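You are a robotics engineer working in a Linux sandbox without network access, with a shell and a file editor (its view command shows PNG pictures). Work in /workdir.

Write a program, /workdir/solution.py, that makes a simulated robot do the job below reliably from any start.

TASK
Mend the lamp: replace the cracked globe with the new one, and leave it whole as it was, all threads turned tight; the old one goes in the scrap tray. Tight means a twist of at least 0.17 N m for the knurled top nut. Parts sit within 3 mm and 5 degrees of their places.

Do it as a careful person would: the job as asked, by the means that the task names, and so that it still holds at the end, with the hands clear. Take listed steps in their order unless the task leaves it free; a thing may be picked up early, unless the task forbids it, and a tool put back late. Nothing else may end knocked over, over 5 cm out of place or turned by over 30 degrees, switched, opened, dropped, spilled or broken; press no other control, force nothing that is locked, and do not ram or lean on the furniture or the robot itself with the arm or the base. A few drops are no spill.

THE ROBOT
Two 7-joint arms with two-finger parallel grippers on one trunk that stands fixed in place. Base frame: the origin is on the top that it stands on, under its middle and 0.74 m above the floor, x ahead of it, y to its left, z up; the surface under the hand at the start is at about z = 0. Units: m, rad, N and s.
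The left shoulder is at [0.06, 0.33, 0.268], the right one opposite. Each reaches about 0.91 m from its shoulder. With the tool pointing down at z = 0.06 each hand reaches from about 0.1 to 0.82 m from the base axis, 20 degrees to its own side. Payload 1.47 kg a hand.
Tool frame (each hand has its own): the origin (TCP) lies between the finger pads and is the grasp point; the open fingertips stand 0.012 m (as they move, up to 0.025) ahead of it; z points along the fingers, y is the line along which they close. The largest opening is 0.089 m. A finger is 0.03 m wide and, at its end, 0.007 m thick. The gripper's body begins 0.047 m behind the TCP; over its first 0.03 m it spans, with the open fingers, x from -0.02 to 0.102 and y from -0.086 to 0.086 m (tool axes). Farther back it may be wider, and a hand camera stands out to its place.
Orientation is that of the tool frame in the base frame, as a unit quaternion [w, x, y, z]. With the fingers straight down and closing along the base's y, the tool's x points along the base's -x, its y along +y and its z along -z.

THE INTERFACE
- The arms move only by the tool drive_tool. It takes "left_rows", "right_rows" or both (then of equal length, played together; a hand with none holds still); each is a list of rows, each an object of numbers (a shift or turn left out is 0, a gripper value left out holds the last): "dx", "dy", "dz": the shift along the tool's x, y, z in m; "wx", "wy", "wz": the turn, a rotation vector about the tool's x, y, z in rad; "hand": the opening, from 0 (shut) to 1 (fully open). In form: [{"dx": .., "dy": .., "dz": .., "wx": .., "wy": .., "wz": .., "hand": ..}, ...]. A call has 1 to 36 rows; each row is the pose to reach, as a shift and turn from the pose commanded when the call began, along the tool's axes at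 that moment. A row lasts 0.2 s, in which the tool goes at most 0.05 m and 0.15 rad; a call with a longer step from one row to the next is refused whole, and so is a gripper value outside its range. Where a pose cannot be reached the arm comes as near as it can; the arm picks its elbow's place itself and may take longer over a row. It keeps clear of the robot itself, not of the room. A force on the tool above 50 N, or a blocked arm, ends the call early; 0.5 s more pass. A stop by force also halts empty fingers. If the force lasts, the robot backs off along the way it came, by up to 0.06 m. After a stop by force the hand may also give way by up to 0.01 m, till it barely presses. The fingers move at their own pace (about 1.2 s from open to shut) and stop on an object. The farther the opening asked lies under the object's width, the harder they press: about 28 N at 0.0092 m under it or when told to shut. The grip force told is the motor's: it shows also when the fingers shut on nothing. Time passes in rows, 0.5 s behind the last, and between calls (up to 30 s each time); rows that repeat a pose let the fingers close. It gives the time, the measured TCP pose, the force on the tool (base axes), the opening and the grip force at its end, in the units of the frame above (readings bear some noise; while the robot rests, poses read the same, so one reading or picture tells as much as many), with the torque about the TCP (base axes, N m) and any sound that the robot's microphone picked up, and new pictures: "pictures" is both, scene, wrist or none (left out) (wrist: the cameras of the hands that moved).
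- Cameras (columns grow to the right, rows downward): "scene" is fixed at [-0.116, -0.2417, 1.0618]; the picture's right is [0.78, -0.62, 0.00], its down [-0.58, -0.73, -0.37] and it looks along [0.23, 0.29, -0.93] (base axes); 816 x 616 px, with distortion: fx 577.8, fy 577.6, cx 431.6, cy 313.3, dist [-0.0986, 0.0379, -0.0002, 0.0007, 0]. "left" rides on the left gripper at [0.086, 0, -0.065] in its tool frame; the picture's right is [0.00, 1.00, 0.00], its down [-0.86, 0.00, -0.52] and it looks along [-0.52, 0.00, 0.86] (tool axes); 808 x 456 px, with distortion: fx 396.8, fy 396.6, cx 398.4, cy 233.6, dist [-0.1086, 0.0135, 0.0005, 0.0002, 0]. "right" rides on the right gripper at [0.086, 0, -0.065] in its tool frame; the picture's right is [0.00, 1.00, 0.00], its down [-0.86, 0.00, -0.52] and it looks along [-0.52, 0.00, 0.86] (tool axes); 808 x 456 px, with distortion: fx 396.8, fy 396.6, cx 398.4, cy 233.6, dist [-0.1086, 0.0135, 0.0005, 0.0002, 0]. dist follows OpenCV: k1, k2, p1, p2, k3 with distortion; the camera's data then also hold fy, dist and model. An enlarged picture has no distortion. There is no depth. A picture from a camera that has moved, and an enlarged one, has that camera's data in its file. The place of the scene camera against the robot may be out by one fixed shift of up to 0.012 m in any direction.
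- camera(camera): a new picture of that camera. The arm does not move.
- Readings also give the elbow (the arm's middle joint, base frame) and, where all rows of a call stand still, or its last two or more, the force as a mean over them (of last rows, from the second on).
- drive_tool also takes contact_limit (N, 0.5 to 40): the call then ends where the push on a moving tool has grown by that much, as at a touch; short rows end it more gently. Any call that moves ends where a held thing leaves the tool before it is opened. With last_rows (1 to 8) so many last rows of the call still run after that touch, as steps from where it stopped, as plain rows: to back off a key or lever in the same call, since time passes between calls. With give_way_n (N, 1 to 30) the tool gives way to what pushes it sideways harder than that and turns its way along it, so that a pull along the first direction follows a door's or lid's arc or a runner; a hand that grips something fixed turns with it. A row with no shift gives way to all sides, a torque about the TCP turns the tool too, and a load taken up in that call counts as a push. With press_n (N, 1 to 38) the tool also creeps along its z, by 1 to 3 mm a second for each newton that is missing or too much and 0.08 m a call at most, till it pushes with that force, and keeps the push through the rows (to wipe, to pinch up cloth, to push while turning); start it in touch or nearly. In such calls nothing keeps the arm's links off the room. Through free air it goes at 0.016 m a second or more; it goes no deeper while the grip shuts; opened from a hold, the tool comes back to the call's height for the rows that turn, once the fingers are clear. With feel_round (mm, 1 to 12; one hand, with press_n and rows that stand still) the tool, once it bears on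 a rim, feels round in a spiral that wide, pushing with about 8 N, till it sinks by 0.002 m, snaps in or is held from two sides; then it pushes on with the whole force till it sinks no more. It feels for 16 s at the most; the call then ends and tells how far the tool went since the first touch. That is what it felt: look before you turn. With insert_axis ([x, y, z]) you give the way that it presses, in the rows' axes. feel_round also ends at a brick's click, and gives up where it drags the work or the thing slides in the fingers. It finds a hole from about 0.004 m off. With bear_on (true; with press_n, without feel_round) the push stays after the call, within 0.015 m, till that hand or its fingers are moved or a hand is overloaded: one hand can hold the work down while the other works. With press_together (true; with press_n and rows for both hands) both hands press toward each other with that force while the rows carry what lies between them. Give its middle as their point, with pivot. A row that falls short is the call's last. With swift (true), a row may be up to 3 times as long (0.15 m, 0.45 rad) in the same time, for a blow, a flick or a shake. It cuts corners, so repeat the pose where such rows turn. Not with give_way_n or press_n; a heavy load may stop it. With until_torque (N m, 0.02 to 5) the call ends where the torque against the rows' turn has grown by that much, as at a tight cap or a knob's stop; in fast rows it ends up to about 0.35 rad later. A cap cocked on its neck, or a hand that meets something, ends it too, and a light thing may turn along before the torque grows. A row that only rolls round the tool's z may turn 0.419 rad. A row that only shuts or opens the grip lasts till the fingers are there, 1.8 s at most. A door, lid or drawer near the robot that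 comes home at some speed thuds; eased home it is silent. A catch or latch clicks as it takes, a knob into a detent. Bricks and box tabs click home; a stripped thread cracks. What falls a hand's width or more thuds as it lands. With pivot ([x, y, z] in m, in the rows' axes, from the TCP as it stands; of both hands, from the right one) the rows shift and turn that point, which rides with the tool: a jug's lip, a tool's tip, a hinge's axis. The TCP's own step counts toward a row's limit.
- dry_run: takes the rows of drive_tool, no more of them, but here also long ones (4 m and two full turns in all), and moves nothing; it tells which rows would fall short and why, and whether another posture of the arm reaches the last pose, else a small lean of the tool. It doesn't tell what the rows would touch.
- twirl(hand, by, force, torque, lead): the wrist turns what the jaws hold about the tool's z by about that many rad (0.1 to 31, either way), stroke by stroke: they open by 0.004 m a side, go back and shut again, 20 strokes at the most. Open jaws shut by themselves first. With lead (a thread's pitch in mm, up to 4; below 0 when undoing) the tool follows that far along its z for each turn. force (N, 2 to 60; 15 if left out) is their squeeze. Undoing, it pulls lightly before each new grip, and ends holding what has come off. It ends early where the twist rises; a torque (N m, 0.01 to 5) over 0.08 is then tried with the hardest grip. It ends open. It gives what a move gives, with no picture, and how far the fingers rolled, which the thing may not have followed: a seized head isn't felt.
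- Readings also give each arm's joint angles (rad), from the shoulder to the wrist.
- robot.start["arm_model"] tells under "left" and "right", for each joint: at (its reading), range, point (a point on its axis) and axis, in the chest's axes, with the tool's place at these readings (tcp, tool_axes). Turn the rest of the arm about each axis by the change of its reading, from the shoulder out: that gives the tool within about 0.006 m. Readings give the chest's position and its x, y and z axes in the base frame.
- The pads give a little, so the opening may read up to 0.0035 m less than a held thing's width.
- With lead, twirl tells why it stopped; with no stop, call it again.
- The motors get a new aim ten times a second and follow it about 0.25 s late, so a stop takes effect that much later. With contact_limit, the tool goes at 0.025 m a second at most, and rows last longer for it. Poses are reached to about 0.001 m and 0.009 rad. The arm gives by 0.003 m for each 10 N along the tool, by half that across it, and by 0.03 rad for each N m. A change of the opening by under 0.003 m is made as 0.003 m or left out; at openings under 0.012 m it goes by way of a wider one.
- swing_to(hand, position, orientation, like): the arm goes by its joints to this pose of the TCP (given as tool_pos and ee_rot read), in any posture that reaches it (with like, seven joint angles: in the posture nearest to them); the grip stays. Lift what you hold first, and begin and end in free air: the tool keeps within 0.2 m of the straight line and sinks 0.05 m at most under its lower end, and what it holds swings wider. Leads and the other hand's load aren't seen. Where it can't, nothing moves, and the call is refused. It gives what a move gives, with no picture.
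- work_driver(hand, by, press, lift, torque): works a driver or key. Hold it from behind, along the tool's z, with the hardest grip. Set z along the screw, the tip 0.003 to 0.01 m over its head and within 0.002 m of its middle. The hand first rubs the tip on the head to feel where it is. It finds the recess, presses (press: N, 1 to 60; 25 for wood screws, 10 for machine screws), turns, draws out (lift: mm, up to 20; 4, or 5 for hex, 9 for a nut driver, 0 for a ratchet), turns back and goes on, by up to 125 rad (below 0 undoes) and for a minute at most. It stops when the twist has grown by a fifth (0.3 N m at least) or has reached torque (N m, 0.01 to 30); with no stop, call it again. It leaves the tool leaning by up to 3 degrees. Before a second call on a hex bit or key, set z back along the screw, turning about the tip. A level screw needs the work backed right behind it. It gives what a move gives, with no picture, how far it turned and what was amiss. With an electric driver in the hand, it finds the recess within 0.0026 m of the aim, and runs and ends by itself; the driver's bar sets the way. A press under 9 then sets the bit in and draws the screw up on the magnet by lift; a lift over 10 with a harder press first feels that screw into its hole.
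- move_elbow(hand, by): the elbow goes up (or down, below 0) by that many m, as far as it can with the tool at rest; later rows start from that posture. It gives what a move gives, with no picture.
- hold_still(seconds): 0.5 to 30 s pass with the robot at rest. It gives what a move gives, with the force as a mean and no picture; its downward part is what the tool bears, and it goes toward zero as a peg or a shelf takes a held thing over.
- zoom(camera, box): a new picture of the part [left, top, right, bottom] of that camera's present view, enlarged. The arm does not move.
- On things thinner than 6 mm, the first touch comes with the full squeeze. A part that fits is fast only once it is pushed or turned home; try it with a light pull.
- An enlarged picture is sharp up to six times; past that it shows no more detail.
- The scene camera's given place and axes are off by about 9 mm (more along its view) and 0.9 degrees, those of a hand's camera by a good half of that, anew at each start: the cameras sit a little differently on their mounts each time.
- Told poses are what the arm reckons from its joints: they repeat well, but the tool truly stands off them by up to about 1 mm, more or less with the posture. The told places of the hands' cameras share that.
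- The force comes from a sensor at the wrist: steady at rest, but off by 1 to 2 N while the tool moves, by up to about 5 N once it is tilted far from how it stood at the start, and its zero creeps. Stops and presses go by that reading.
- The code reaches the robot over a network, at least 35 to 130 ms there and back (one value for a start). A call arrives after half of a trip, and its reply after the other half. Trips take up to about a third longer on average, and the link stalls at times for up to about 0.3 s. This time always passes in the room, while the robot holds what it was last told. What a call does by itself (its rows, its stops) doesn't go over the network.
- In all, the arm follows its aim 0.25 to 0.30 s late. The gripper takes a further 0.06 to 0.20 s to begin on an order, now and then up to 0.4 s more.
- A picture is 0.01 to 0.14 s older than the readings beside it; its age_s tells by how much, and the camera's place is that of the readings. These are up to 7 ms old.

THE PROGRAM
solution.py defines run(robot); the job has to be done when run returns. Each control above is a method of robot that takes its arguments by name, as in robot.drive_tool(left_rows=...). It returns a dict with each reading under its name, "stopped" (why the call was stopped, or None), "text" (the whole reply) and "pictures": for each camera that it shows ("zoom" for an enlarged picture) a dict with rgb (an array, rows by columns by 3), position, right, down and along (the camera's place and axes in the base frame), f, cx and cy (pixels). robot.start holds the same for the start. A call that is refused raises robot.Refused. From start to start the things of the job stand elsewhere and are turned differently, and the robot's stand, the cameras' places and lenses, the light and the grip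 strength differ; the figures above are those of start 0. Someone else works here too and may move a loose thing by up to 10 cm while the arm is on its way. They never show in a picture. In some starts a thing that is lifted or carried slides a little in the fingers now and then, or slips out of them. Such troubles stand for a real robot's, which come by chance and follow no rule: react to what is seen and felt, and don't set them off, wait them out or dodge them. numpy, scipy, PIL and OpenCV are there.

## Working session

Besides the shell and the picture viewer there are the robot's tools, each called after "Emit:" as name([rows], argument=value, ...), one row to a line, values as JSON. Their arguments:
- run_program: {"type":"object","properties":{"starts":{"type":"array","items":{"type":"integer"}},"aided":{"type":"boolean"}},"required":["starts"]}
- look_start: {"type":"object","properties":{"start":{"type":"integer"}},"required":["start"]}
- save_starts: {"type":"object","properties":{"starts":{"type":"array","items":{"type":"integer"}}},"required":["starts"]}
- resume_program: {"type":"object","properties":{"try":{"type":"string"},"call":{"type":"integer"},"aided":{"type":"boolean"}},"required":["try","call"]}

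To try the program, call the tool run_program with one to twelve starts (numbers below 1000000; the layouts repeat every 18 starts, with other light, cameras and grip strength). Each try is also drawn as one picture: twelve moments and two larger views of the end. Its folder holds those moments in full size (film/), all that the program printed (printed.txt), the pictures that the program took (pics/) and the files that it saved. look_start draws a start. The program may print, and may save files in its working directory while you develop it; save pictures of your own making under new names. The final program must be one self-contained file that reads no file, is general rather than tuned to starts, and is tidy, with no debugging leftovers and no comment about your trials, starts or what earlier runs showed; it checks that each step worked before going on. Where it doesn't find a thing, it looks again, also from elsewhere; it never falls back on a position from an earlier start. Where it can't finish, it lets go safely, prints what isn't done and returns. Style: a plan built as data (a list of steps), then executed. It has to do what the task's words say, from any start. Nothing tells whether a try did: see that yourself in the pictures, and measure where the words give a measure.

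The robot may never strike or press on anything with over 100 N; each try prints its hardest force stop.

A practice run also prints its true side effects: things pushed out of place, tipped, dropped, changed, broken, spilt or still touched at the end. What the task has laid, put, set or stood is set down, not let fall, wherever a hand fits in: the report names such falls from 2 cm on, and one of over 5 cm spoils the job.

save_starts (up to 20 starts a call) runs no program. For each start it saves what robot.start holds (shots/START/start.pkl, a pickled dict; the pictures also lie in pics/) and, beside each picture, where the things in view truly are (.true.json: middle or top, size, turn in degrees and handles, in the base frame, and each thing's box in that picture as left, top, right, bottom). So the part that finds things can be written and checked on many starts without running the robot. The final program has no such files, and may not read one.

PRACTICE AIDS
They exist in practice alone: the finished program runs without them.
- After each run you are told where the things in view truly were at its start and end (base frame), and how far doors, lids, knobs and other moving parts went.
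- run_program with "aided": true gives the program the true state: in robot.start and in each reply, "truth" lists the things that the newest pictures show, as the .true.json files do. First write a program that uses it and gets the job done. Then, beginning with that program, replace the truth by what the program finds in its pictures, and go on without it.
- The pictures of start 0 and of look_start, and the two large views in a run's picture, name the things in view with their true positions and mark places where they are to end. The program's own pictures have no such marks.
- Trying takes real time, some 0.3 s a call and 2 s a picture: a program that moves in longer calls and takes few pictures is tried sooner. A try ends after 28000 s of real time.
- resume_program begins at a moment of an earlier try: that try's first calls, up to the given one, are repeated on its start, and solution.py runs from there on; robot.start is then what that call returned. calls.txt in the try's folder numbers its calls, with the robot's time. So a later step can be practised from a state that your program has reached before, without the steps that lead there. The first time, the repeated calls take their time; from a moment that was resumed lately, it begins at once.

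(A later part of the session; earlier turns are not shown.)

```bash
cd /workdir && ls && wc -l src/*.py && cat src/a_head.py src/b_shapes.py src/c_vision.py
```

```text
__pycache__
build.sh
dev
final.py
pics
runs
shots
solution.py
src
start0
   52 src/a_head.py
  153 src/b_shapes.py
  163 src/c_vision.py
   68 src/d_search.py
   99 src/e_chain.py
   52 src/f_room.py
  137 src/g_route.py
  162 src/h_arm.py
  223 src/i_job.py
  477 src/j_work.py
 1586 total
"""Mend the lamp: strip it, swap the cracked globe for the new one, and build it up again."""
import itertools
from collections import namedtuple
from contextlib import suppress

import cv2
import numpy as np
from scipy import ndimage
from scipy.sparse.csgraph import dijkstra
from scipy.spatial.transform import Rotation

UP = np.array([0.0, 0.0, 1.0])
DOWNWARD = np.diag([-1.0, 1.0, -1.0])
CIRCLE = np.array([(np.cos(a), np.sin(a)) for a in np.arange(20) * np.pi / 10])


class Trouble(Exception):
    """A step did not work out as it should."""


def unit(v):
    return v / np.linalg.norm(v, axis=-1, keepdims=True)


def turned(rotvec):
    return Rotation.from_rotvec(rotvec).as_matrix()


def roll_between(axes, other_axes):
    turn = axes.T @ other_axes
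    return np.arctan2(turn[1, 0], turn[0, 0])


def apart(a, b):
    """How far two places are from each other, seen from above."""
    return np.linalg.norm((a - b)[..., :2], axis=-1)


def ramp(x, low, high):
    return np.clip((x - low) / (high - low), 0, 1)


def frame_of(axis):
    """Three axes as columns, the last along the given one."""
    first = unit(np.cross([0, 1, 0] if abs(axis[1]) < 0.9 else [1, 0, 0], axis))
    return np.column_stack([first, np.cross(axis, first), axis])


def fingertip(width):
    """How far the fingertips stand ahead of the TCP at this opening."""
    return np.sqrt(0.055 ** 2 - (width / 2 - 0.009) ** 2) - 0.030


# ---------------------------------------------------------------- shapes

WOOD, GREEN, BRASS, SLATE, GLASS, AMBER, BLUE, STEEL = range(8)


class Solid:
    """A body of revolution. Its outline is (radius, height) in mm, anticlockwise; creases are corners that show."""

    def __init__(self, colour, outline, creases=()):
        self.colour = colour
        self.r, self.z = np.array(outline, float).T / 1000
        self.radius, self.height, self.bore = self.r.max(), self.z.max(), self.r.min()
        self.crease = np.isin(np.arange(len(outline)), creases)
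        self.dr, self.dz = np.roll(self.r, -1) - self.r, np.roll(self.z, -1) - self.z
        section = np.zeros((int(self.height * 4000) + 5, int(self.radius * 4000) + 5), np.uint8)
        cv2.fillPoly(section, [np.round(np.c_[self.r, self.z] * 4000 + [0, 2]).astype(np.int32)], 1)
        self.section = cv2.erode(section, np.ones((5, 5), np.uint8)).astype(bool)

    def holds(self, points):
        row = np.clip(points[..., 2] * 4000 + 2.5, 0, self.section.shape[0] - 1).astype(int)
        column = np.minimum(np.hypot(points[..., 0], points[..., 1]) * 4000 + 0.5, self.section.shape[1] - 1)
        return self.section[row, column.astype(int)]

    def edges(self, eye):
        """Points and tangents of the lines that an eye sees on it, all in its own frame."""
        reach, bearing = np.hypot(eye[0], eye[1]), np.arctan2(eye[1], eye[0])
        points, tangents = [], []
        for i in np.flatnonzero(self.r > 0.001):
            angle = np.linspace(0, 2 * np.pi, int(24 + 1200 * self.r[i]), endpoint=False)
            before, after = (self.dz[k] * (reach * np.cos(angle - bearing) - self.r[i])
                             > self.dr[k] * (eye[2] - self.z[i]) for k in (i - 1, i))
            angle = angle[(before | after) if self.crease[i] else (before != after)]
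            points.append(np.c_[self.r[i] * np.cos(angle), self.r[i] * np.sin(angle), self.z[i] + 0 * angle])
            tangents.append(np.c_[-np.sin(angle), np.cos(angle), 0 * angle])
        for i in np.flatnonzero((self.dz > 0.001) & (self.r > 0.001)):
            graze = (self.r[i] + self.dr[i] / self.dz[i] * (eye[2] - self.z[i])) / max(reach, 1e-6)
            count = int(1 + np.hypot(self.dr[i], self.dz[i]) / 0.004)
            for angle in bearing + np.array([1, -1]) * np.arccos(graze) if abs(graze) < 1 else ():
                flat = np.array([np.cos(angle), np.sin(angle), 0])
                side = self.dr[i] * flat + self.dz[i] * UP
                points.append(self.r[i] * flat + self.z[i] * UP + np.outer((np.arange(count) + 0.5) / count, side))
                tangents.append(np.tile(unit(side), (count, 1)))
        return np.vstack(points), np.vstack(tangents)


class Body:
    """Solids that move as one, each as (solid, height of its foot), with the place of the foot and the axis."""

    def __init__(self, solids, foot, axis=UP):
        self.solids, self.foot, self.axis = solids, np.array(foot, float), np.array(axis, float)
        self.radius = max(solid.radius for solid, _ in solids)
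        self.height = max(solid.height + lift for solid, lift in solids)
        self.colour = solids[0][0].colour
        self.hollow = min(solid.bore for solid, _ in solids) > 0.01

    @property
    def middle(self):
        return self.foot + self.axis * self.height / 2

    def moved(self, shift, turn=(0, 0, 0)):
        axis = turned(turn) @ self.axis if np.any(turn) else self.axis
        return Body(self.solids, self.middle + shift - axis * self.height / 2, axis)

    def hides(self, points, eye):
        """Which of the points it hides from the eye."""
        axes = frame_of(self.axis)
        start, way = (points - self.foot) @ axes, unit(eye - points) @ axes
        steps = np.cumsum(np.linspace(0.0005, 0.004, 120))
        path = start[:, None] + way[:, None] * steps[:, None]
        return np.any([solid.holds(path - lift * UP).any(1) for solid, lift in self.solids], 0)

    def edges(self, eye):
        """Points, tangents, outward directions and colours of its lines."""
        axes = frame_of(self.axis)
        found = []
        for solid, lift in self.solids:
            points, tangents = solid.edges((eye - self.foot) @ axes - lift * UP)
            outward = points - UP * solid.height / 2
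            found.append(((points + lift * UP) @ axes.T + self.foot, tangents @ axes.T, outward @ axes.T,
                          np.full(len(points), solid.colour)))
        return [np.concatenate(column) for column in zip(*found)]

    def rings(self, radii, heights):
        ring = CIRCLE @ frame_of(self.axis)[:, :2].T
        return self.foot + np.multiply.outer(radii, ring) + np.multiply.outer(heights, self.axis)[:, None]

    def drums(self):
        """Upright cylinders that hold it, as (x, y, radius, bottom, top)."""
        if self.axis[2] < 0.95:
            return [(*self.middle[:2], np.hypot(self.radius, self.height / 2), 0, self.middle[2] + self.radius)]
        return [(*self.foot[:2], solid.radius, self.foot[2] + lift, self.foot[2] + lift + solid.height)
                for solid, lift in self.solids]

    def mouths(self):
        return self.rings([self.solids[0][0].bore] * 2, [0, self.height])

    def patches(self):
        """Convex sets of points that draw it from the foot up, each with its colour."""
        for solid, lift in self.solids:
            rings = self.rings(solid.r, solid.z + lift)
            for i in np.flatnonzero(solid.dz > 0):
                yield solid.colour, rings[i:i + 2].reshape(-1, 3)


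class Tray(Body):
    """The scrap tray, as a block turned by a yaw."""
    axis, radius, height, hollow, colour = UP, 0.107, 0.04, False, BLUE

    def __init__(self, foot, yaw):
        self.foot, self.yaw = np.array(foot, float), yaw

    def moved(self, shift, turn=(0, 0, 0)):
        return Tray(self.foot + shift, self.yaw + turn[2])

    def drums(self):
        return [(*self.foot[:2], self.radius, 0, self.height)]

    def patches(self):
        corners = np.array(list(itertools.product((-0.084, 0.084), (-0.064, 0.064), (0, self.height))))
        yield BLUE, self.foot + corners @ turned(self.yaw * UP).T


TANK = Solid(GREEN, [(0, 0), (60, 0), (60, 32), (56.5, 45), (44, 55), (20, 63), (0, 63)])
GALLERY = Solid(BRASS, [(0, 0), (20, 0), (20, 26.5), (35, 26.5), (35, 39), (32, 39), (32, 31), (0, 31)], (4, 5))
ROD = Solid(STEEL, [(0, 0), (3, 0), (3, 127), (1.6, 130.5), (0, 130.5)])
GLOBE = [(26, 0), (29, 0), (29, 80), (26, 80)]
NEW_GLOBE, OLD_GLOBE = Solid(GLASS, GLOBE, (2, 3)), Solid(AMBER, GLOBE, (2, 3))
SHADE = Solid(GREEN, [(3.8, 0), (59, 0), (59, 1.2), (22, 27), (22, 43), (3.8, 43)], (4, 5))
COWL = Solid(SLATE, [(3.8, 0), (27, 0), (27, 8.9), (10, 14), (3.8, 14)], (2, 4))
NUT = Solid(BRASS, [(0, 0), (11, 0), (12, 1), (12.05, 11.7), (7.1, 18.8), (0, 18.8)], (3,))


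# Heights of a part's foot on the lamp (seat), where it first meets the lamp on its way down (entry), how far over
# its seat it may seem to stand and yet be home (leeway), and the height of the TCP over its foot (grip);
# the width that the jaws read on it, and the opening to go round it with.
Part = namedtuple('Part', 'solid seat entry leeway grip width opening')
PARTS = {
    'cracked globe': Part(OLD_GLOBE, 0.094, 0.103, 0.003, 0.088, 0.057, 0.089),
    'new globe': Part(NEW_GLOBE, 0.094, 0.103, 0.003, 0.088, 0.057, 0.089),
    'shade': Part(SHADE, 0.157, 0.185, 0.006, 0.0527, 0.0435, 0.068),
    'cowl': Part(COWL, 0.200, 0.2245, 0.006, 0.024, 0.0528, 0.074),
    'top nut': Part(NUT, 0.214, 0.2245, 0.0017, 0.0278, 0.024, 0.045),
}
ROD_TIP, THREAD_START, THREAD_PITCH, TRAY_FLOOR = 0.2245, 0.2201, 0.001, 0.004


def lamp_with(names, foot):
    return Body([(TANK, 0), (GALLERY, 0.063), (ROD, 0.094)] + [PARTS[name][:2] for name in names], foot)


def part_at(name, foot, axis=UP):
    return Body([(PARTS[name].solid, 0)], foot, axis)

# ---------------------------------------------------------------- pictures

def colour_maps(rgb):
    """For each colour of the job, how surely each pixel has it (0 to 1), judged against the bench's wood."""
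    red, green, blue = np.log(cv2.GaussianBlur(rgb, (0, 0), 0.8) + 4).transpose(2, 0, 1)
    a, b = red - green, blue - green
    wood = np.array([0.125, -0.17, np.log(110)])
    for spread in (0.09, 0.06, 0.06):
        near = (np.hypot(a - wood[0], b - wood[1]) < spread) & (green > np.log(55))
        if near.mean() > 0.02:
            wood = np.array([np.median(x[near]) for x in (a, b, green)])
    a, b, light = a - wood[0], b - wood[1], green - wood[2]
    cool, tint = 0.8 * b - 0.6 * a, 0.8 * a + 0.6 * b
    tint = cv2.GaussianBlur(tint.astype(np.float32), (0, 0), 0.8)
    grey = ramp(abs(tint + 0.01), 0.08, 0.04)
    maps = {
        WOOD: ramp(cool - 0.08 * light, 0.11, 0.07) * ramp(cool, -0.30, -0.20) * ramp(abs(tint), 0.06, 0.035),
        GREEN: ramp(tint, -0.10, -0.18) * ramp(cool, 0.10, 0.18),
        BRASS: ramp(tint, -0.03, -0.055) * ramp(abs(tint + 0.03 - 0.43 * cool), 0.10, 0.06) * ramp(cool, 0.05, 0.0),
        SLATE: grey * ramp(cool, 0.14, 0.20) * ramp(light, -1.9, -1.5) * ramp(light, 0.25, 0.05),
        GLASS: ramp(abs(tint + 0.2 * cool), 0.032, 0.016) * ramp(cool, 0.06, 0.11) * ramp(light, 0.06, 0.16),
        AMBER: ramp(cool, -0.04, -0.12) * ramp(light, -0.1, -0.3) * ramp(tint, 0.08, 0.04),
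        BLUE: grey * ramp(cool, 0.22, 0.27) * ramp(cool, 0.46, 0.40),
        STEEL: grey * ramp(cool, 0.08, 0.14) * ramp(light, -0.2, 0.1),
    }
    return {colour: share.astype(np.float32) for colour, share in maps.items()}


class View:
    """A picture freed of distortion, with the camera's place and a mask of where the room shows in it."""

    def __init__(self, picture, mount=None):
        rgb = np.asarray(picture['rgb'], np.float32)
        lens = np.array([[picture['f'], 0, picture['cx']], [0, picture.get('fy', picture['f']), picture['cy']],
                         [0, 0, 1.0]])
        self.size = (rgb.shape[1] + 60, rgb.shape[0] + 30)
        self.f, self.centre = picture['f'], np.array([picture['cx'] + 30, picture['cy'] + 15])
        plain = np.array([[self.f, 0, self.centre[0]], [0, self.f, self.centre[1]], [0, 0, 1.0]])
        dist = np.array(picture.get('dist', [0] * 5), float)
        source = cv2.initUndistortRectifyMap(lens, dist, None, plain, self.size, cv2.CV_32FC1)
        inside = cv2.remap(np.ones(rgb.shape[:2], np.uint8), *source, cv2.INTER_NEAREST)
        self.clear, self.roomy = cv2.erode(inside, np.ones((5, 5), np.uint8)), np.ones_like(inside)
        rgb = np.maximum(cv2.remap(rgb, *source, cv2.INTER_CUBIC), 0)
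        self.colours, self.tones = colour_maps(rgb), np.sqrt(rgb + 4)
        self.told_eye = np.array(picture['position'], float)
        told_axes = np.array([picture[key] for key in ('right', 'down', 'along')], float).T
        self.told_axes = Rotation.from_matrix(told_axes).as_matrix()
        self.remount(mount)

    def remount(self, mount):
        """Corrects the told place by a shift and a turn in the camera's axes, if these are known."""
        self.doubt, mount = (0.02, np.zeros(6)) if mount is None else (0.004, mount)
        self.eye = self.told_eye + self.told_axes @ mount[:3]
        self.axes = self.told_axes @ turned(mount[3:])

    def depth(self, points):
        return (points - self.eye) @ self.axes[:, 2]

    def pixels(self, points):
        local = (points - self.eye) @ self.axes
        return self.centre + self.f * local[..., :2] / np.maximum(local[..., 2:], 0.01)

    def place(self, pixels, height):
        """Where the rays through these pixels come to that height."""
        flat = (np.asarray(pixels, float) - self.centre) / self.f
        way = np.concatenate([flat, np.ones(flat.shape[:-1] + (1,))], -1) @ self.axes.T
        return self.eye + way * (height - self.eye[2]) / np.minimum(way[..., 2:], -1e-3)

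    def sample(self, image, pixels):
        flat = np.clip(pixels, -9, 3000).astype(np.float32).reshape(-1, pixels.shape[-2], 2)
        return cv2.remap(image, flat, None, cv2.INTER_LINEAR).reshape(pixels.shape[:-1] + image.shape[2:])

    def fill(self, image, points, value, corner=0, zoom=1):
        pixels = (np.clip(self.pixels(points), -9000, 9000) - corner) * zoom
        cv2.fillConvexPoly(image, cv2.convexHull(np.round(pixels * 8).astype(np.int32)), int(value), shift=3)

    def cover_balls(self, centres, radii, within=np.inf):
        """Marks where the robot shows; only what is nearer than within hides the things looked for."""
        for centre, radius, depth in zip(centres, radii, self.depth(centres)):
            if depth > radius:
                outline = centre + radius * CIRCLE @ frame_of(unit(centre - self.eye))[:, :2].T
                self.fill(self.clear if depth < within else self.roomy, outline, 0)

    def cover_body(self, body):
        for _, points in body.patches():
            self.fill(self.clear, body.middle + 1.1 * (points - body.middle), 0)

    def cover_fingers(self, tcp, axes, width, margin):
        tip, inner = fingertip(width) + margin, width / 2 - margin / 2
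        finger = [(inner, tip), (inner + 0.009 + margin, tip), (inner + 0.015 + margin, tip - 0.016),
                  (inner + 0.024 + margin, tip - 0.05), (inner, tip - 0.05)]
        lever = [(inner + 0.004, tip - 0.042), (inner + 0.026 + margin, tip - 0.034), (0.086, -0.05), (0.012, -0.05)]
        for side, corners in itertools.product((-1, 1), (finger, lever)):
            points = [(x * (0.015 + margin), side * y, z) for x in (-1, 1) for y, z in corners]
            self.fill(self.clear, tcp + np.array(points) @ axes.T, 0)


def edge_offsets(view, body, others, reach):
    """Follows the body's lines in the view: their points, normals in the picture, offsets there, and weights."""
    points, tangents, outward, colours = body.edges(view.eye)
    pixels = view.pixels(points)
    keep = view.sample(view.clear, pixels[None])[0] > 0
    for other in [body] + others:
        keep[keep] = ~other.hides(points[keep], view.eye)
    points, pixels, colours = points[keep], pixels[keep], colours[keep]
    if len(points) == 0:
        return points, pixels, np.zeros(0), np.zeros(0)
    along = unit(view.pixels(points + 1e-4 * tangents[keep]) - pixels + 1e-9)
    normal = along[:, ::-1] * [1, -1]
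    normal *= np.sign(np.sum(normal * (view.pixels(points + 0.01 * outward[keep]) - pixels), 1, keepdims=True) + 1e-9)
    step = max(0.5, reach / 12)
    run = np.arange(-20, 21) * step
    grid = pixels[:, None, None] + normal[:, None, None] * run[:, None, None] \
        + along[:, None, None] * np.array([-1.5, 0, 1.5])[:, None]
    if reach > 3:
        share = np.zeros(grid.shape[:2])
        for colour in set(colours):
            share[colours == colour] = view.sample(view.colours[colour], grid[colours == colour]).mean(2)
        strength = ndimage.correlate1d(share, np.r_[np.ones(6), 0, -np.ones(6)] / 6, axis=1)
    else:
        tones = view.sample(view.tones, grid).mean(2)
        slope = ndimage.gaussian_filter1d(tones, 1.5, axis=1, order=1) / step
        hue = slope - slope.mean(2, keepdims=True)
        strength = np.sqrt(np.sum(slope ** 2 + 8 * hue ** 2, 2)) / 1.5
    usable = ndimage.minimum_filter1d(view.sample(view.clear, grid).min(2), 5, axis=1)
    best = 1 + np.argmax((strength * usable * np.exp(-0.5 * (run / reach) ** 2))[:, 1:-1], 1)
    low, top, high = (strength[np.arange(len(best)), best + k] for k in (-1, 0, 1))
    offset = run[best] + step * np.clip((high - low) / (2 * np.maximum(2 * top - low - high, 1e-6)), -1, 1)
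    return points, normal, offset, ramp(top, 0.15, 0.6) * usable[np.arange(len(best)), best]


def fit(views, body, slack, others=(), reaches=(8, 5, 2.5, 2, 1.5), mount=None, axes=np.eye(3)):
    """Fits a body's lines to the views; slack says how far it may shift along and turn about the axes.
    With a mount, that is fitted too. Returns the body, the mount and the share of its lines that were found."""
    prior = np.r_[np.maximum(slack, 1e-6), np.array([0.007] * 3 + [0.008] * 3) * (1e-5 if mount is None else 1),
                  np.full(3 * len(views), 0.0004 if len(views) > 1 else 1e-6)]
    state = np.zeros(len(prior))
    if mount is not None:
        state[6:12] = mount
    for reach in reaches:
        rows, offsets, weights = [], [], []
        for k, view in enumerate(views):
            if mount is not None:
                view.remount(state[6:12])
            posed = body.moved(axes @ (state[:3] + state[12 + 3 * k:15 + 3 * k]), axes @ state[3:6])
            points, normal, offset, weight = edge_offsets(view, posed, list(others), reach)
            local = (points - view.eye) @ view.axes
            pull = view.f / local[:, 2:] * np.c_[normal, -np.sum(normal * local[:, :2], 1) / local[:, 2]]
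            row = np.zeros((len(points), len(prior)))
            row[:, :3] = row[:, 12 + 3 * k:15 + 3 * k] = pull @ view.axes.T @ axes
            row[:, 3:6] = np.cross((points - posed.middle) @ axes, row[:, :3])
            row[:, 6:9], row[:, 9:12] = -pull, np.cross(pull, local)
            rows.append(row), offsets.append(offset), weights.append(weight)
        rows, offsets, weights = (np.concatenate(x) for x in (rows, offsets, weights))
        change = np.zeros(len(prior))
        for scale in np.array([1.0, 0.6, 0.4, 0.3, 0.3]) * reach:
            trust = weights / (1 + ((offsets - rows @ change) / scale) ** 2) ** 2 / (1.5 + scale) ** 2
            change = np.linalg.solve(rows.T * trust @ rows + np.diag(prior ** -2.0),
                                     rows.T * trust @ offsets - state / prior ** 2)
        state += change
    found = np.sum((weights > 0.3) & (abs(offsets - rows @ change) < 1.0)) / max(len(offsets), 25)
    return body.moved(axes @ state[:3], axes @ state[3:6]), state[6:12], found
```

```bash
cd /workdir && cat src/d_search.py src/i_job.py
```

```text
def likeness(view, body, shifts):
    """How well the body, shifted by each of these, matches the view's colours, and how much of it would show."""
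    depth, middle, pixels = view.depth(body.middle), view.pixels(body.middle), view.pixels(body.middle + shifts)
    if depth < body.height / 2 + 0.03:
        return np.zeros((2, len(shifts)))
    span = view.f * body.radius / depth
    left, top, right, bottom = np.clip(np.r_[pixels.min(0) - span, pixels.max(0) + span], 0, 2000).astype(int)
    if view.colours[body.colour][top:bottom, left:right].sum() < 0.25 * span ** 2:
        return np.zeros(len(shifts)), view.sample(view.clear, pixels[None])[0]
    places, patches = pixels - middle, list(body.patches())
    pixels = np.clip(view.pixels(np.vstack([points for _, points in patches])), -500, 1400)
    low, high = pixels.min(0), pixels.max(0) + 1
    zoom = min(1.0, 36 / min(high - low))
    corner, pad = low - 7 / zoom, np.ceil(abs(places).max(0) * zoom).astype(int) + 1
    size = np.ceil((high - low) * zoom).astype(int) + 15
    drawing = np.full(size[::-1], -1, np.int16)
    for colour, points in patches:
        view.fill(drawing, points, colour, corner, zoom)
    if body.hollow:
        ends = np.zeros((2,) + drawing.shape, np.uint8)
        for end, ring in zip(ends, body.mouths()):
            view.fill(end, ring, 1, corner, zoom)
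        drawing[ends.all(0)] = -1
    window = np.array([[zoom, 0, pad[0] - corner[0] * zoom], [0, zoom, pad[1] - corner[1] * zoom]])

    def cut(image):
        return cv2.warpAffine(image, window, tuple(size + 2 * pad))

    def total(image, mask):
        return view.sample(cv2.matchTemplate(image, mask.astype(np.float32), cv2.TM_CCORR), (places * zoom + pad)[None])[0]

    clear, score, weight, shown = cut(view.clear).astype(np.float32), 0, 1e-6, 0
    for colour in set(np.unique(drawing)) - {-1}:
        within = (drawing == colour).astype(np.uint8)
        band = cv2.dilate(within, cv2.getStructuringElement(cv2.MORPH_ELLIPSE, (11, 11))) - within
        has, area = cut(view.colours[colour]) * clear, np.maximum(total(clear, within), 0)
        contrast = total(has, within) / (area + 1) - total(has, band) / (total(clear, band) + 1)
        score, weight, shown = score + contrast * np.sqrt(area), weight + np.sqrt(area), shown + area
    return score / weight, shown / np.sum(drawing >= 0)


def search(views, bodies, reach):
    """Slides each body over the bench, as far as reach; returns the best matches as (score, body), best first."""
    step = 0.003 if reach < 0.2 else 0.006
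    count = int(np.ceil(reach / 0.06 - 0.5)) * 2 + 1
    cells = int(0.06 / step)
    run = (np.arange(cells) - (cells - 1) / 2) * step
    shifts = np.array([(x, y, 0) for x in run for y in run])
    found = []
    for body in bodies:
        total, weight = np.zeros((2, count * cells, count * cells))
        for view in views:
            score, shown = np.zeros((2,) + total.shape)
            for i, j in itertools.product(range(count), repeat=2):
                tile = np.s_[i * cells:(i + 1) * cells, j * cells:(j + 1) * cells]
                there = body.moved(np.array([i - count // 2, j - count // 2, 0]) * 0.06)
                score[tile], shown[tile] = (x.reshape(cells, cells) for x in likeness(view, there, shifts))
            score *= shown
            if len(views) > 1:
                score = 0.1 * score + 0.9 * ndimage.maximum_filter(score, 1 + 2 * int(view.doubt / step))
            total, weight = total + score, weight + shown
        score = total / (0.8 * weight + 0.2 * np.maximum(weight, 1.5))
        peaks = np.argwhere((score == ndimage.maximum_filter(score, int(0.05 / step))) & (score > 0.1))
        found += [(score[i, j], body.moved(np.r_[(np.array([i, j]) - (len(score) - 1) / 2) * step, 0]))
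                  for i, j in peaks]
    return sorted(found, key=lambda match: -match[0])


# ---------------------------------------------------------------- the job

Station = namedtuple('Station', 'arm cost postures')
TRAVEL_HEIGHT = 0.34
FIRST_FIT = (30, 20, 12, 8, 5, 2.5, 2, 1.5, 1.5)
ON_BENCH = np.array([0.01, 0.01, 0, 0, 0, 0])


class Moved(Trouble):
    """A thing is not where it was thought to be, so the step is planned anew."""


class Workshop:
    """Knows where things are, looks at them, and brings a hand over them."""

    def __init__(self, robot):
        self.robot, self.readings = robot, dict(robot.start)
        self.arms = [Arm(robot, self.readings, side) for side in ('left', 'right')]
        self.first_places = [place for arm in self.arms for place in (arm.chain.base, arm.pose[0])]
        self.first_bulk = np.vstack([arm.bulk()[0][:, :3] for arm in self.arms])
        self.stack, self.things, self.mounts = ['cracked globe', 'shade', 'cowl', 'top nut'], {}, {}
        self.views = [(camera, self.look(camera, picture=picture)) for camera, picture in robot.start['pictures'].items()]
        self.room = None

    def other(self, arm):
        return self.arms[arm is self.arms[0]]

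    def restack(self, stack):
        self.stack, self.things['lamp'] = stack, lamp_with(stack, self.things['lamp'].foot)

    # ---- looking

    def look(self, camera, focus=None, picture=None):
        view = View(picture or self.robot.camera(camera=camera)['pictures'][camera], self.mounts.get(camera))
        within = np.inf if focus is None else view.depth(focus.middle)
        view.cover_balls(MAST[:, :3], MAST[:, 3], within)
        for arm in self.arms:
            bulk, link = arm.bulk()
            if arm.side == camera:
                view.cover_fingers(*arm.pose, arm.width, 0.002 if camera in self.mounts else 0.012)
                bulk = bulk[link < 5]
            view.cover_balls(bulk[:, :3], bulk[:, 3] + 0.004, within)
        return view

    def map_room(self):
        self.room = Room([view for _, view in self.views], self.things.values(), self.first_places, self.first_bulk)

    def matches(self, name, views, centre, reach):
        """Places where the views show that thing, best first, leaving out those that another thing takes up."""
        centre = centre * [1, 1, 0]
        if name == 'tray':
            bodies = [Tray(centre, yaw) for yaw in np.linspace(0, np.pi, 4 if reach > 0.3 else 10, endpoint=False)]
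        else:
            bodies = [lamp_with(self.stack, centre) if name == 'lamp' else part_at(name, centre)]
        taken = [self.things[other] for other in ('lamp', 'tray') if other in self.things and other != name]
        return [body for score, body in search(views, bodies, reach) if score > 0.2
                and all(apart(body.foot, other.foot) > 0.065 for other in taken)]

    def look_round(self, name):
        """New views from all cameras, with the things masked that are not the one looked for."""
        views = [self.look(camera) for camera in ('scene', 'left', 'right')]
        for view, other in itertools.product(views, set(self.things) - {name}):
            view.cover_body(self.things[other])
        return views

    def hunt(self, name, views):
        """Searches the whole bench for a thing: in the views given, then from one lookout after another.
        Once the room is mapped well, a match within clutter is taken for a part of that clutter."""
        lookouts = itertools.product((0.0, -0.8, 0.8), self.arms)
        while True:
            for body in self.matches(name, views, np.array([0.3, 0, 0]), 0.75):
                if not self.mounts or self.room.gaps(body.foot[None])[0][0] > 0:
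                    self.things[name] = body
                    return
            bearing, arm = next(lookouts, (None, None))
            if arm is None:
                raise Trouble(f'the {name} is nowhere to be seen')
            if self.room is None:
                self.map_room()
            place = arm.chain.base + 0.42 * np.array([np.cos(bearing), np.sin(bearing), 0])
            station = self.station(arm, place, 0.44, [0.45], None, [0.0])
            if station.cost < 60:
                self.travel(station)
                views = self.look_round(name)

    def sight(self, arm, name, view=None):
        """Finds a thing under the hand exactly, looking again while it shifts; says so if it has moved far."""
        first = self.things[name]
        for _ in range(5):
            thought = self.things[name]
            view = view or self.look(arm.side, thought)
            seen = self.make_out(arm, name, view)
            if seen is None:
                self.rise(arm)
                self.hunt(name, self.look_round(name))
                raise Moved(f'the {name} was not under the hand')
            self.things[name] = seen
            if arm.side not in self.mounts and name != 'tray' and apart(seen.foot, first.foot) < 0.06:
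                self.calibrate(arm, name, view)
                raise Moved(f'the {arm.side} camera is set')
            if apart(seen.foot, first.foot) > 0.025:
                raise Moved(f'the {name} stands elsewhere')
            if apart(seen.foot, thought.foot) < (0.012 if name == 'tray' else 0.004):
                return view
            view = None
        raise Moved(f'the {name} does not stand still')

    def make_out(self, arm, name, view):
        thought, hiding = self.things[name], [arm.holding] if arm.load else []
        if name == 'tray' or arm.side not in self.mounts:
            for body in hiding:
                view.cover_body(body)
            return next(iter(self.matches(name, [view], thought.foot, 0.15)), None)
        body, _, found = fit([view], thought, ON_BENCH, hiding, FIRST_FIT[2:])
        if found > 0.5:
            return body
        fits = [fit([view], match, ON_BENCH, hiding, FIRST_FIT[1:])
                for match in self.matches(name, [view], thought.foot, 0.15)[:3]]
        body, _, found = max(fits + [(body, None, found)], key=lambda result: result[2])
        return body if found > 0.3 else None

    def calibrate(self, arm, name, first_view):
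        """Finds how the hand's camera is mounted, from looks at one thing with the hand rolled to and fro."""
        thing, views, top = self.things[name], [first_view], arm.aim[0]
        planner, low, facings = self.planner(arm, alone=False), thing.foot[2] + thing.height + 0.05, [0.0]
        rolls = np.arange(-7, 8) * 0.35
        for place in (np.r_[thing.foot[:2], max(low, top[2] - 0.17)], top):
            costs = [planner.glide(arm.posture[None], place, roll, name)[0][0] for roll in rolls]
            novelty = np.arccos(np.cos(np.subtract.outer(facings[-1] + rolls, facings))).min(1)
            roll = rolls[np.argmin(costs - 8 * novelty)]
            facings.append(facings[-1] + roll)
            arm.drive(place, arm.aim[1] @ turned(roll * UP))
            views.append(self.look(arm.side, thing))
        thing, mount, found = fit(views, thing, 2 * ON_BENCH, (), FIRST_FIT, np.zeros(6))
        if found < 0.3:
            raise Trouble(f'the {name} does not show clearly')
        self.things[name], self.mounts[arm.side] = thing, mount
        self.views += [(arm.side, view) for view in views]
        for camera, view in self.views:
            view.remount(self.mounts.get(camera))
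        self.map_room()

    # ---- getting there

    def planner(self, arm, alone=True, extra=None):
        """A planner for the arm; alone, it reckons that the other arm will make way."""
        (bulk, link), base = self.other(arm).bulk(), self.other(arm).chain.base
        fixed = np.vstack([bulk[link < 2], balls(base + 0.3 * UP, base + 0.42 * UP, 0.06)]) if alone else bulk
        return Planner(arm.chain, arm.extra_balls() if extra is None else extra, self.room, self.things,
                       np.vstack([MAST, fixed]), bulk[link >= 2], arm.shunned)

    def station(self, arm, place, low, highs, target, rolls=(0.0,), extra=None, coming_from=None, aside=0.0):
        """The best way for an arm to work over a place; the first of the heights and rolls are the ones liked best."""
        planner, best = self.planner(arm, extra=extra), Station(arm, np.inf, None)
        posture = arm.posture if coming_from is None else coming_from
        for roll, high in itertools.product(rolls, highs):
            makeshift = 12 * abs(roll - rolls[0]) + 60 * (highs[0] - high)
            if makeshift < best.cost - 8:
                costs, postures = planner.stations(place, low, high, target, roll, aside)
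                costs += makeshift + duration(posture, postures[:, 0]) + planner.hindrance(posture, postures[:, 0])
                if costs.min() < best.cost:
                    best = Station(arm, costs.min(), postures[costs.argmin()])
        return best

    def travel(self, station):
        """Brings the arm to the top of a station, the other arm making way if it has to."""
        arm, goal = station.arm, station.postures[0]
        if station.cost >= BLOCKED:
            raise Trouble('the place is out of reach')
        cost, route = self.planner(arm).route(arm.posture, goal)
        try:
            if cost >= BLOCKED:
                raise Trouble('no clear way was found')
            needed = np.vstack([np.linspace(a, b, 8) for a, b in zip(route, route[1:])] + [station.postures])
            centres, radii, _ = arm.chain.bulk(needed, arm.extra_balls())
            self.make_way(self.other(arm), centres.reshape(-1, 3), np.tile(radii, len(needed)))
            for posture in route[1:]:
                arm.swing(posture)
        except Slipped:
            raise
        except Trouble:
            arm.shunned.append(goal)
            raise

    def make_way(self, arm, needed, needed_radii):
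        def gap(postures, others=needed, other_radii=needed_radii, first_link=2):
            centres, radii, link = arm.chain.bulk(postures, arm.extra_balls())
            far = link >= first_link
            return np.array([ball_gap(row[far], radii[far], others, other_radii) for row in centres])

        present = gap(arm.posture[None])[0]
        if present > ELBOW_ROOM:
            return
        planner, chain = self.planner(arm, alone=False), arm.chain
        bearing, reach, height = np.array(list(itertools.product(np.arange(-2.6, 2.7, 0.2), (0.28, 0.42), (0.4, 0.55)))).T
        postures = np.tile([0, -0.3, 0, 2, 0, 1.3, np.clip(arm.posture[6], -2.3, 2.3)], (len(bearing), 1))
        postures[:, 0] = chain.sense * bearing
        places = chain.base + np.c_[reach * np.cos(bearing), reach * np.sin(bearing), height]
        postures = chain.solve(postures, places, DOWNWARD, rounds=10, any_roll=True)[0]
        gaps = gap(postures)
        costs = planner.crowding(postures) + 2 * strain(gaps, 0.25) + BLOCKED * (gaps < 0.01) + duration(arm.posture, postures)
        over_things = np.array([np.r_[thing.foot[:2], z] for thing in self.things.values() for z in (0.42, 0.56)])
        costs += 15 * ramp(gap(postures, over_things, 0.1, 4), 0.1, 0)
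        for k in np.argsort(costs)[:5]:
            if 0.01 < present > gaps[k] - 0.01:
                return
            cost, route = planner.route(arm.posture, postures[k])
            if max(cost, costs[k]) < BLOCKED:
                for posture in route[1:]:
                    arm.swing(posture)
                return
        raise Trouble(f'the {arm.side} arm cannot make way')

    def rise(self, arm):
        """Takes the hand straight up toward the height for travel, as far as it goes with ease."""
        place, planner = arm.aim[0], self.planner(arm, alone=False)
        heights = np.arange(TRAVEL_HEIGHT, place[2] - 0.005, -0.01)
        if len(heights) > 1:
            places = place + np.outer(heights - place[2], UP)
            postures = planner.glide(np.tile(arm.posture, (len(heights), 1)), places)[1][:, -1]
            heights = arm.chain.pose(postures)[0][:, 2]
            arm.rise_to(heights[np.argmin(planner.crowding(postures) + planner.awkwardness(postures) - 200 * heights)])
```

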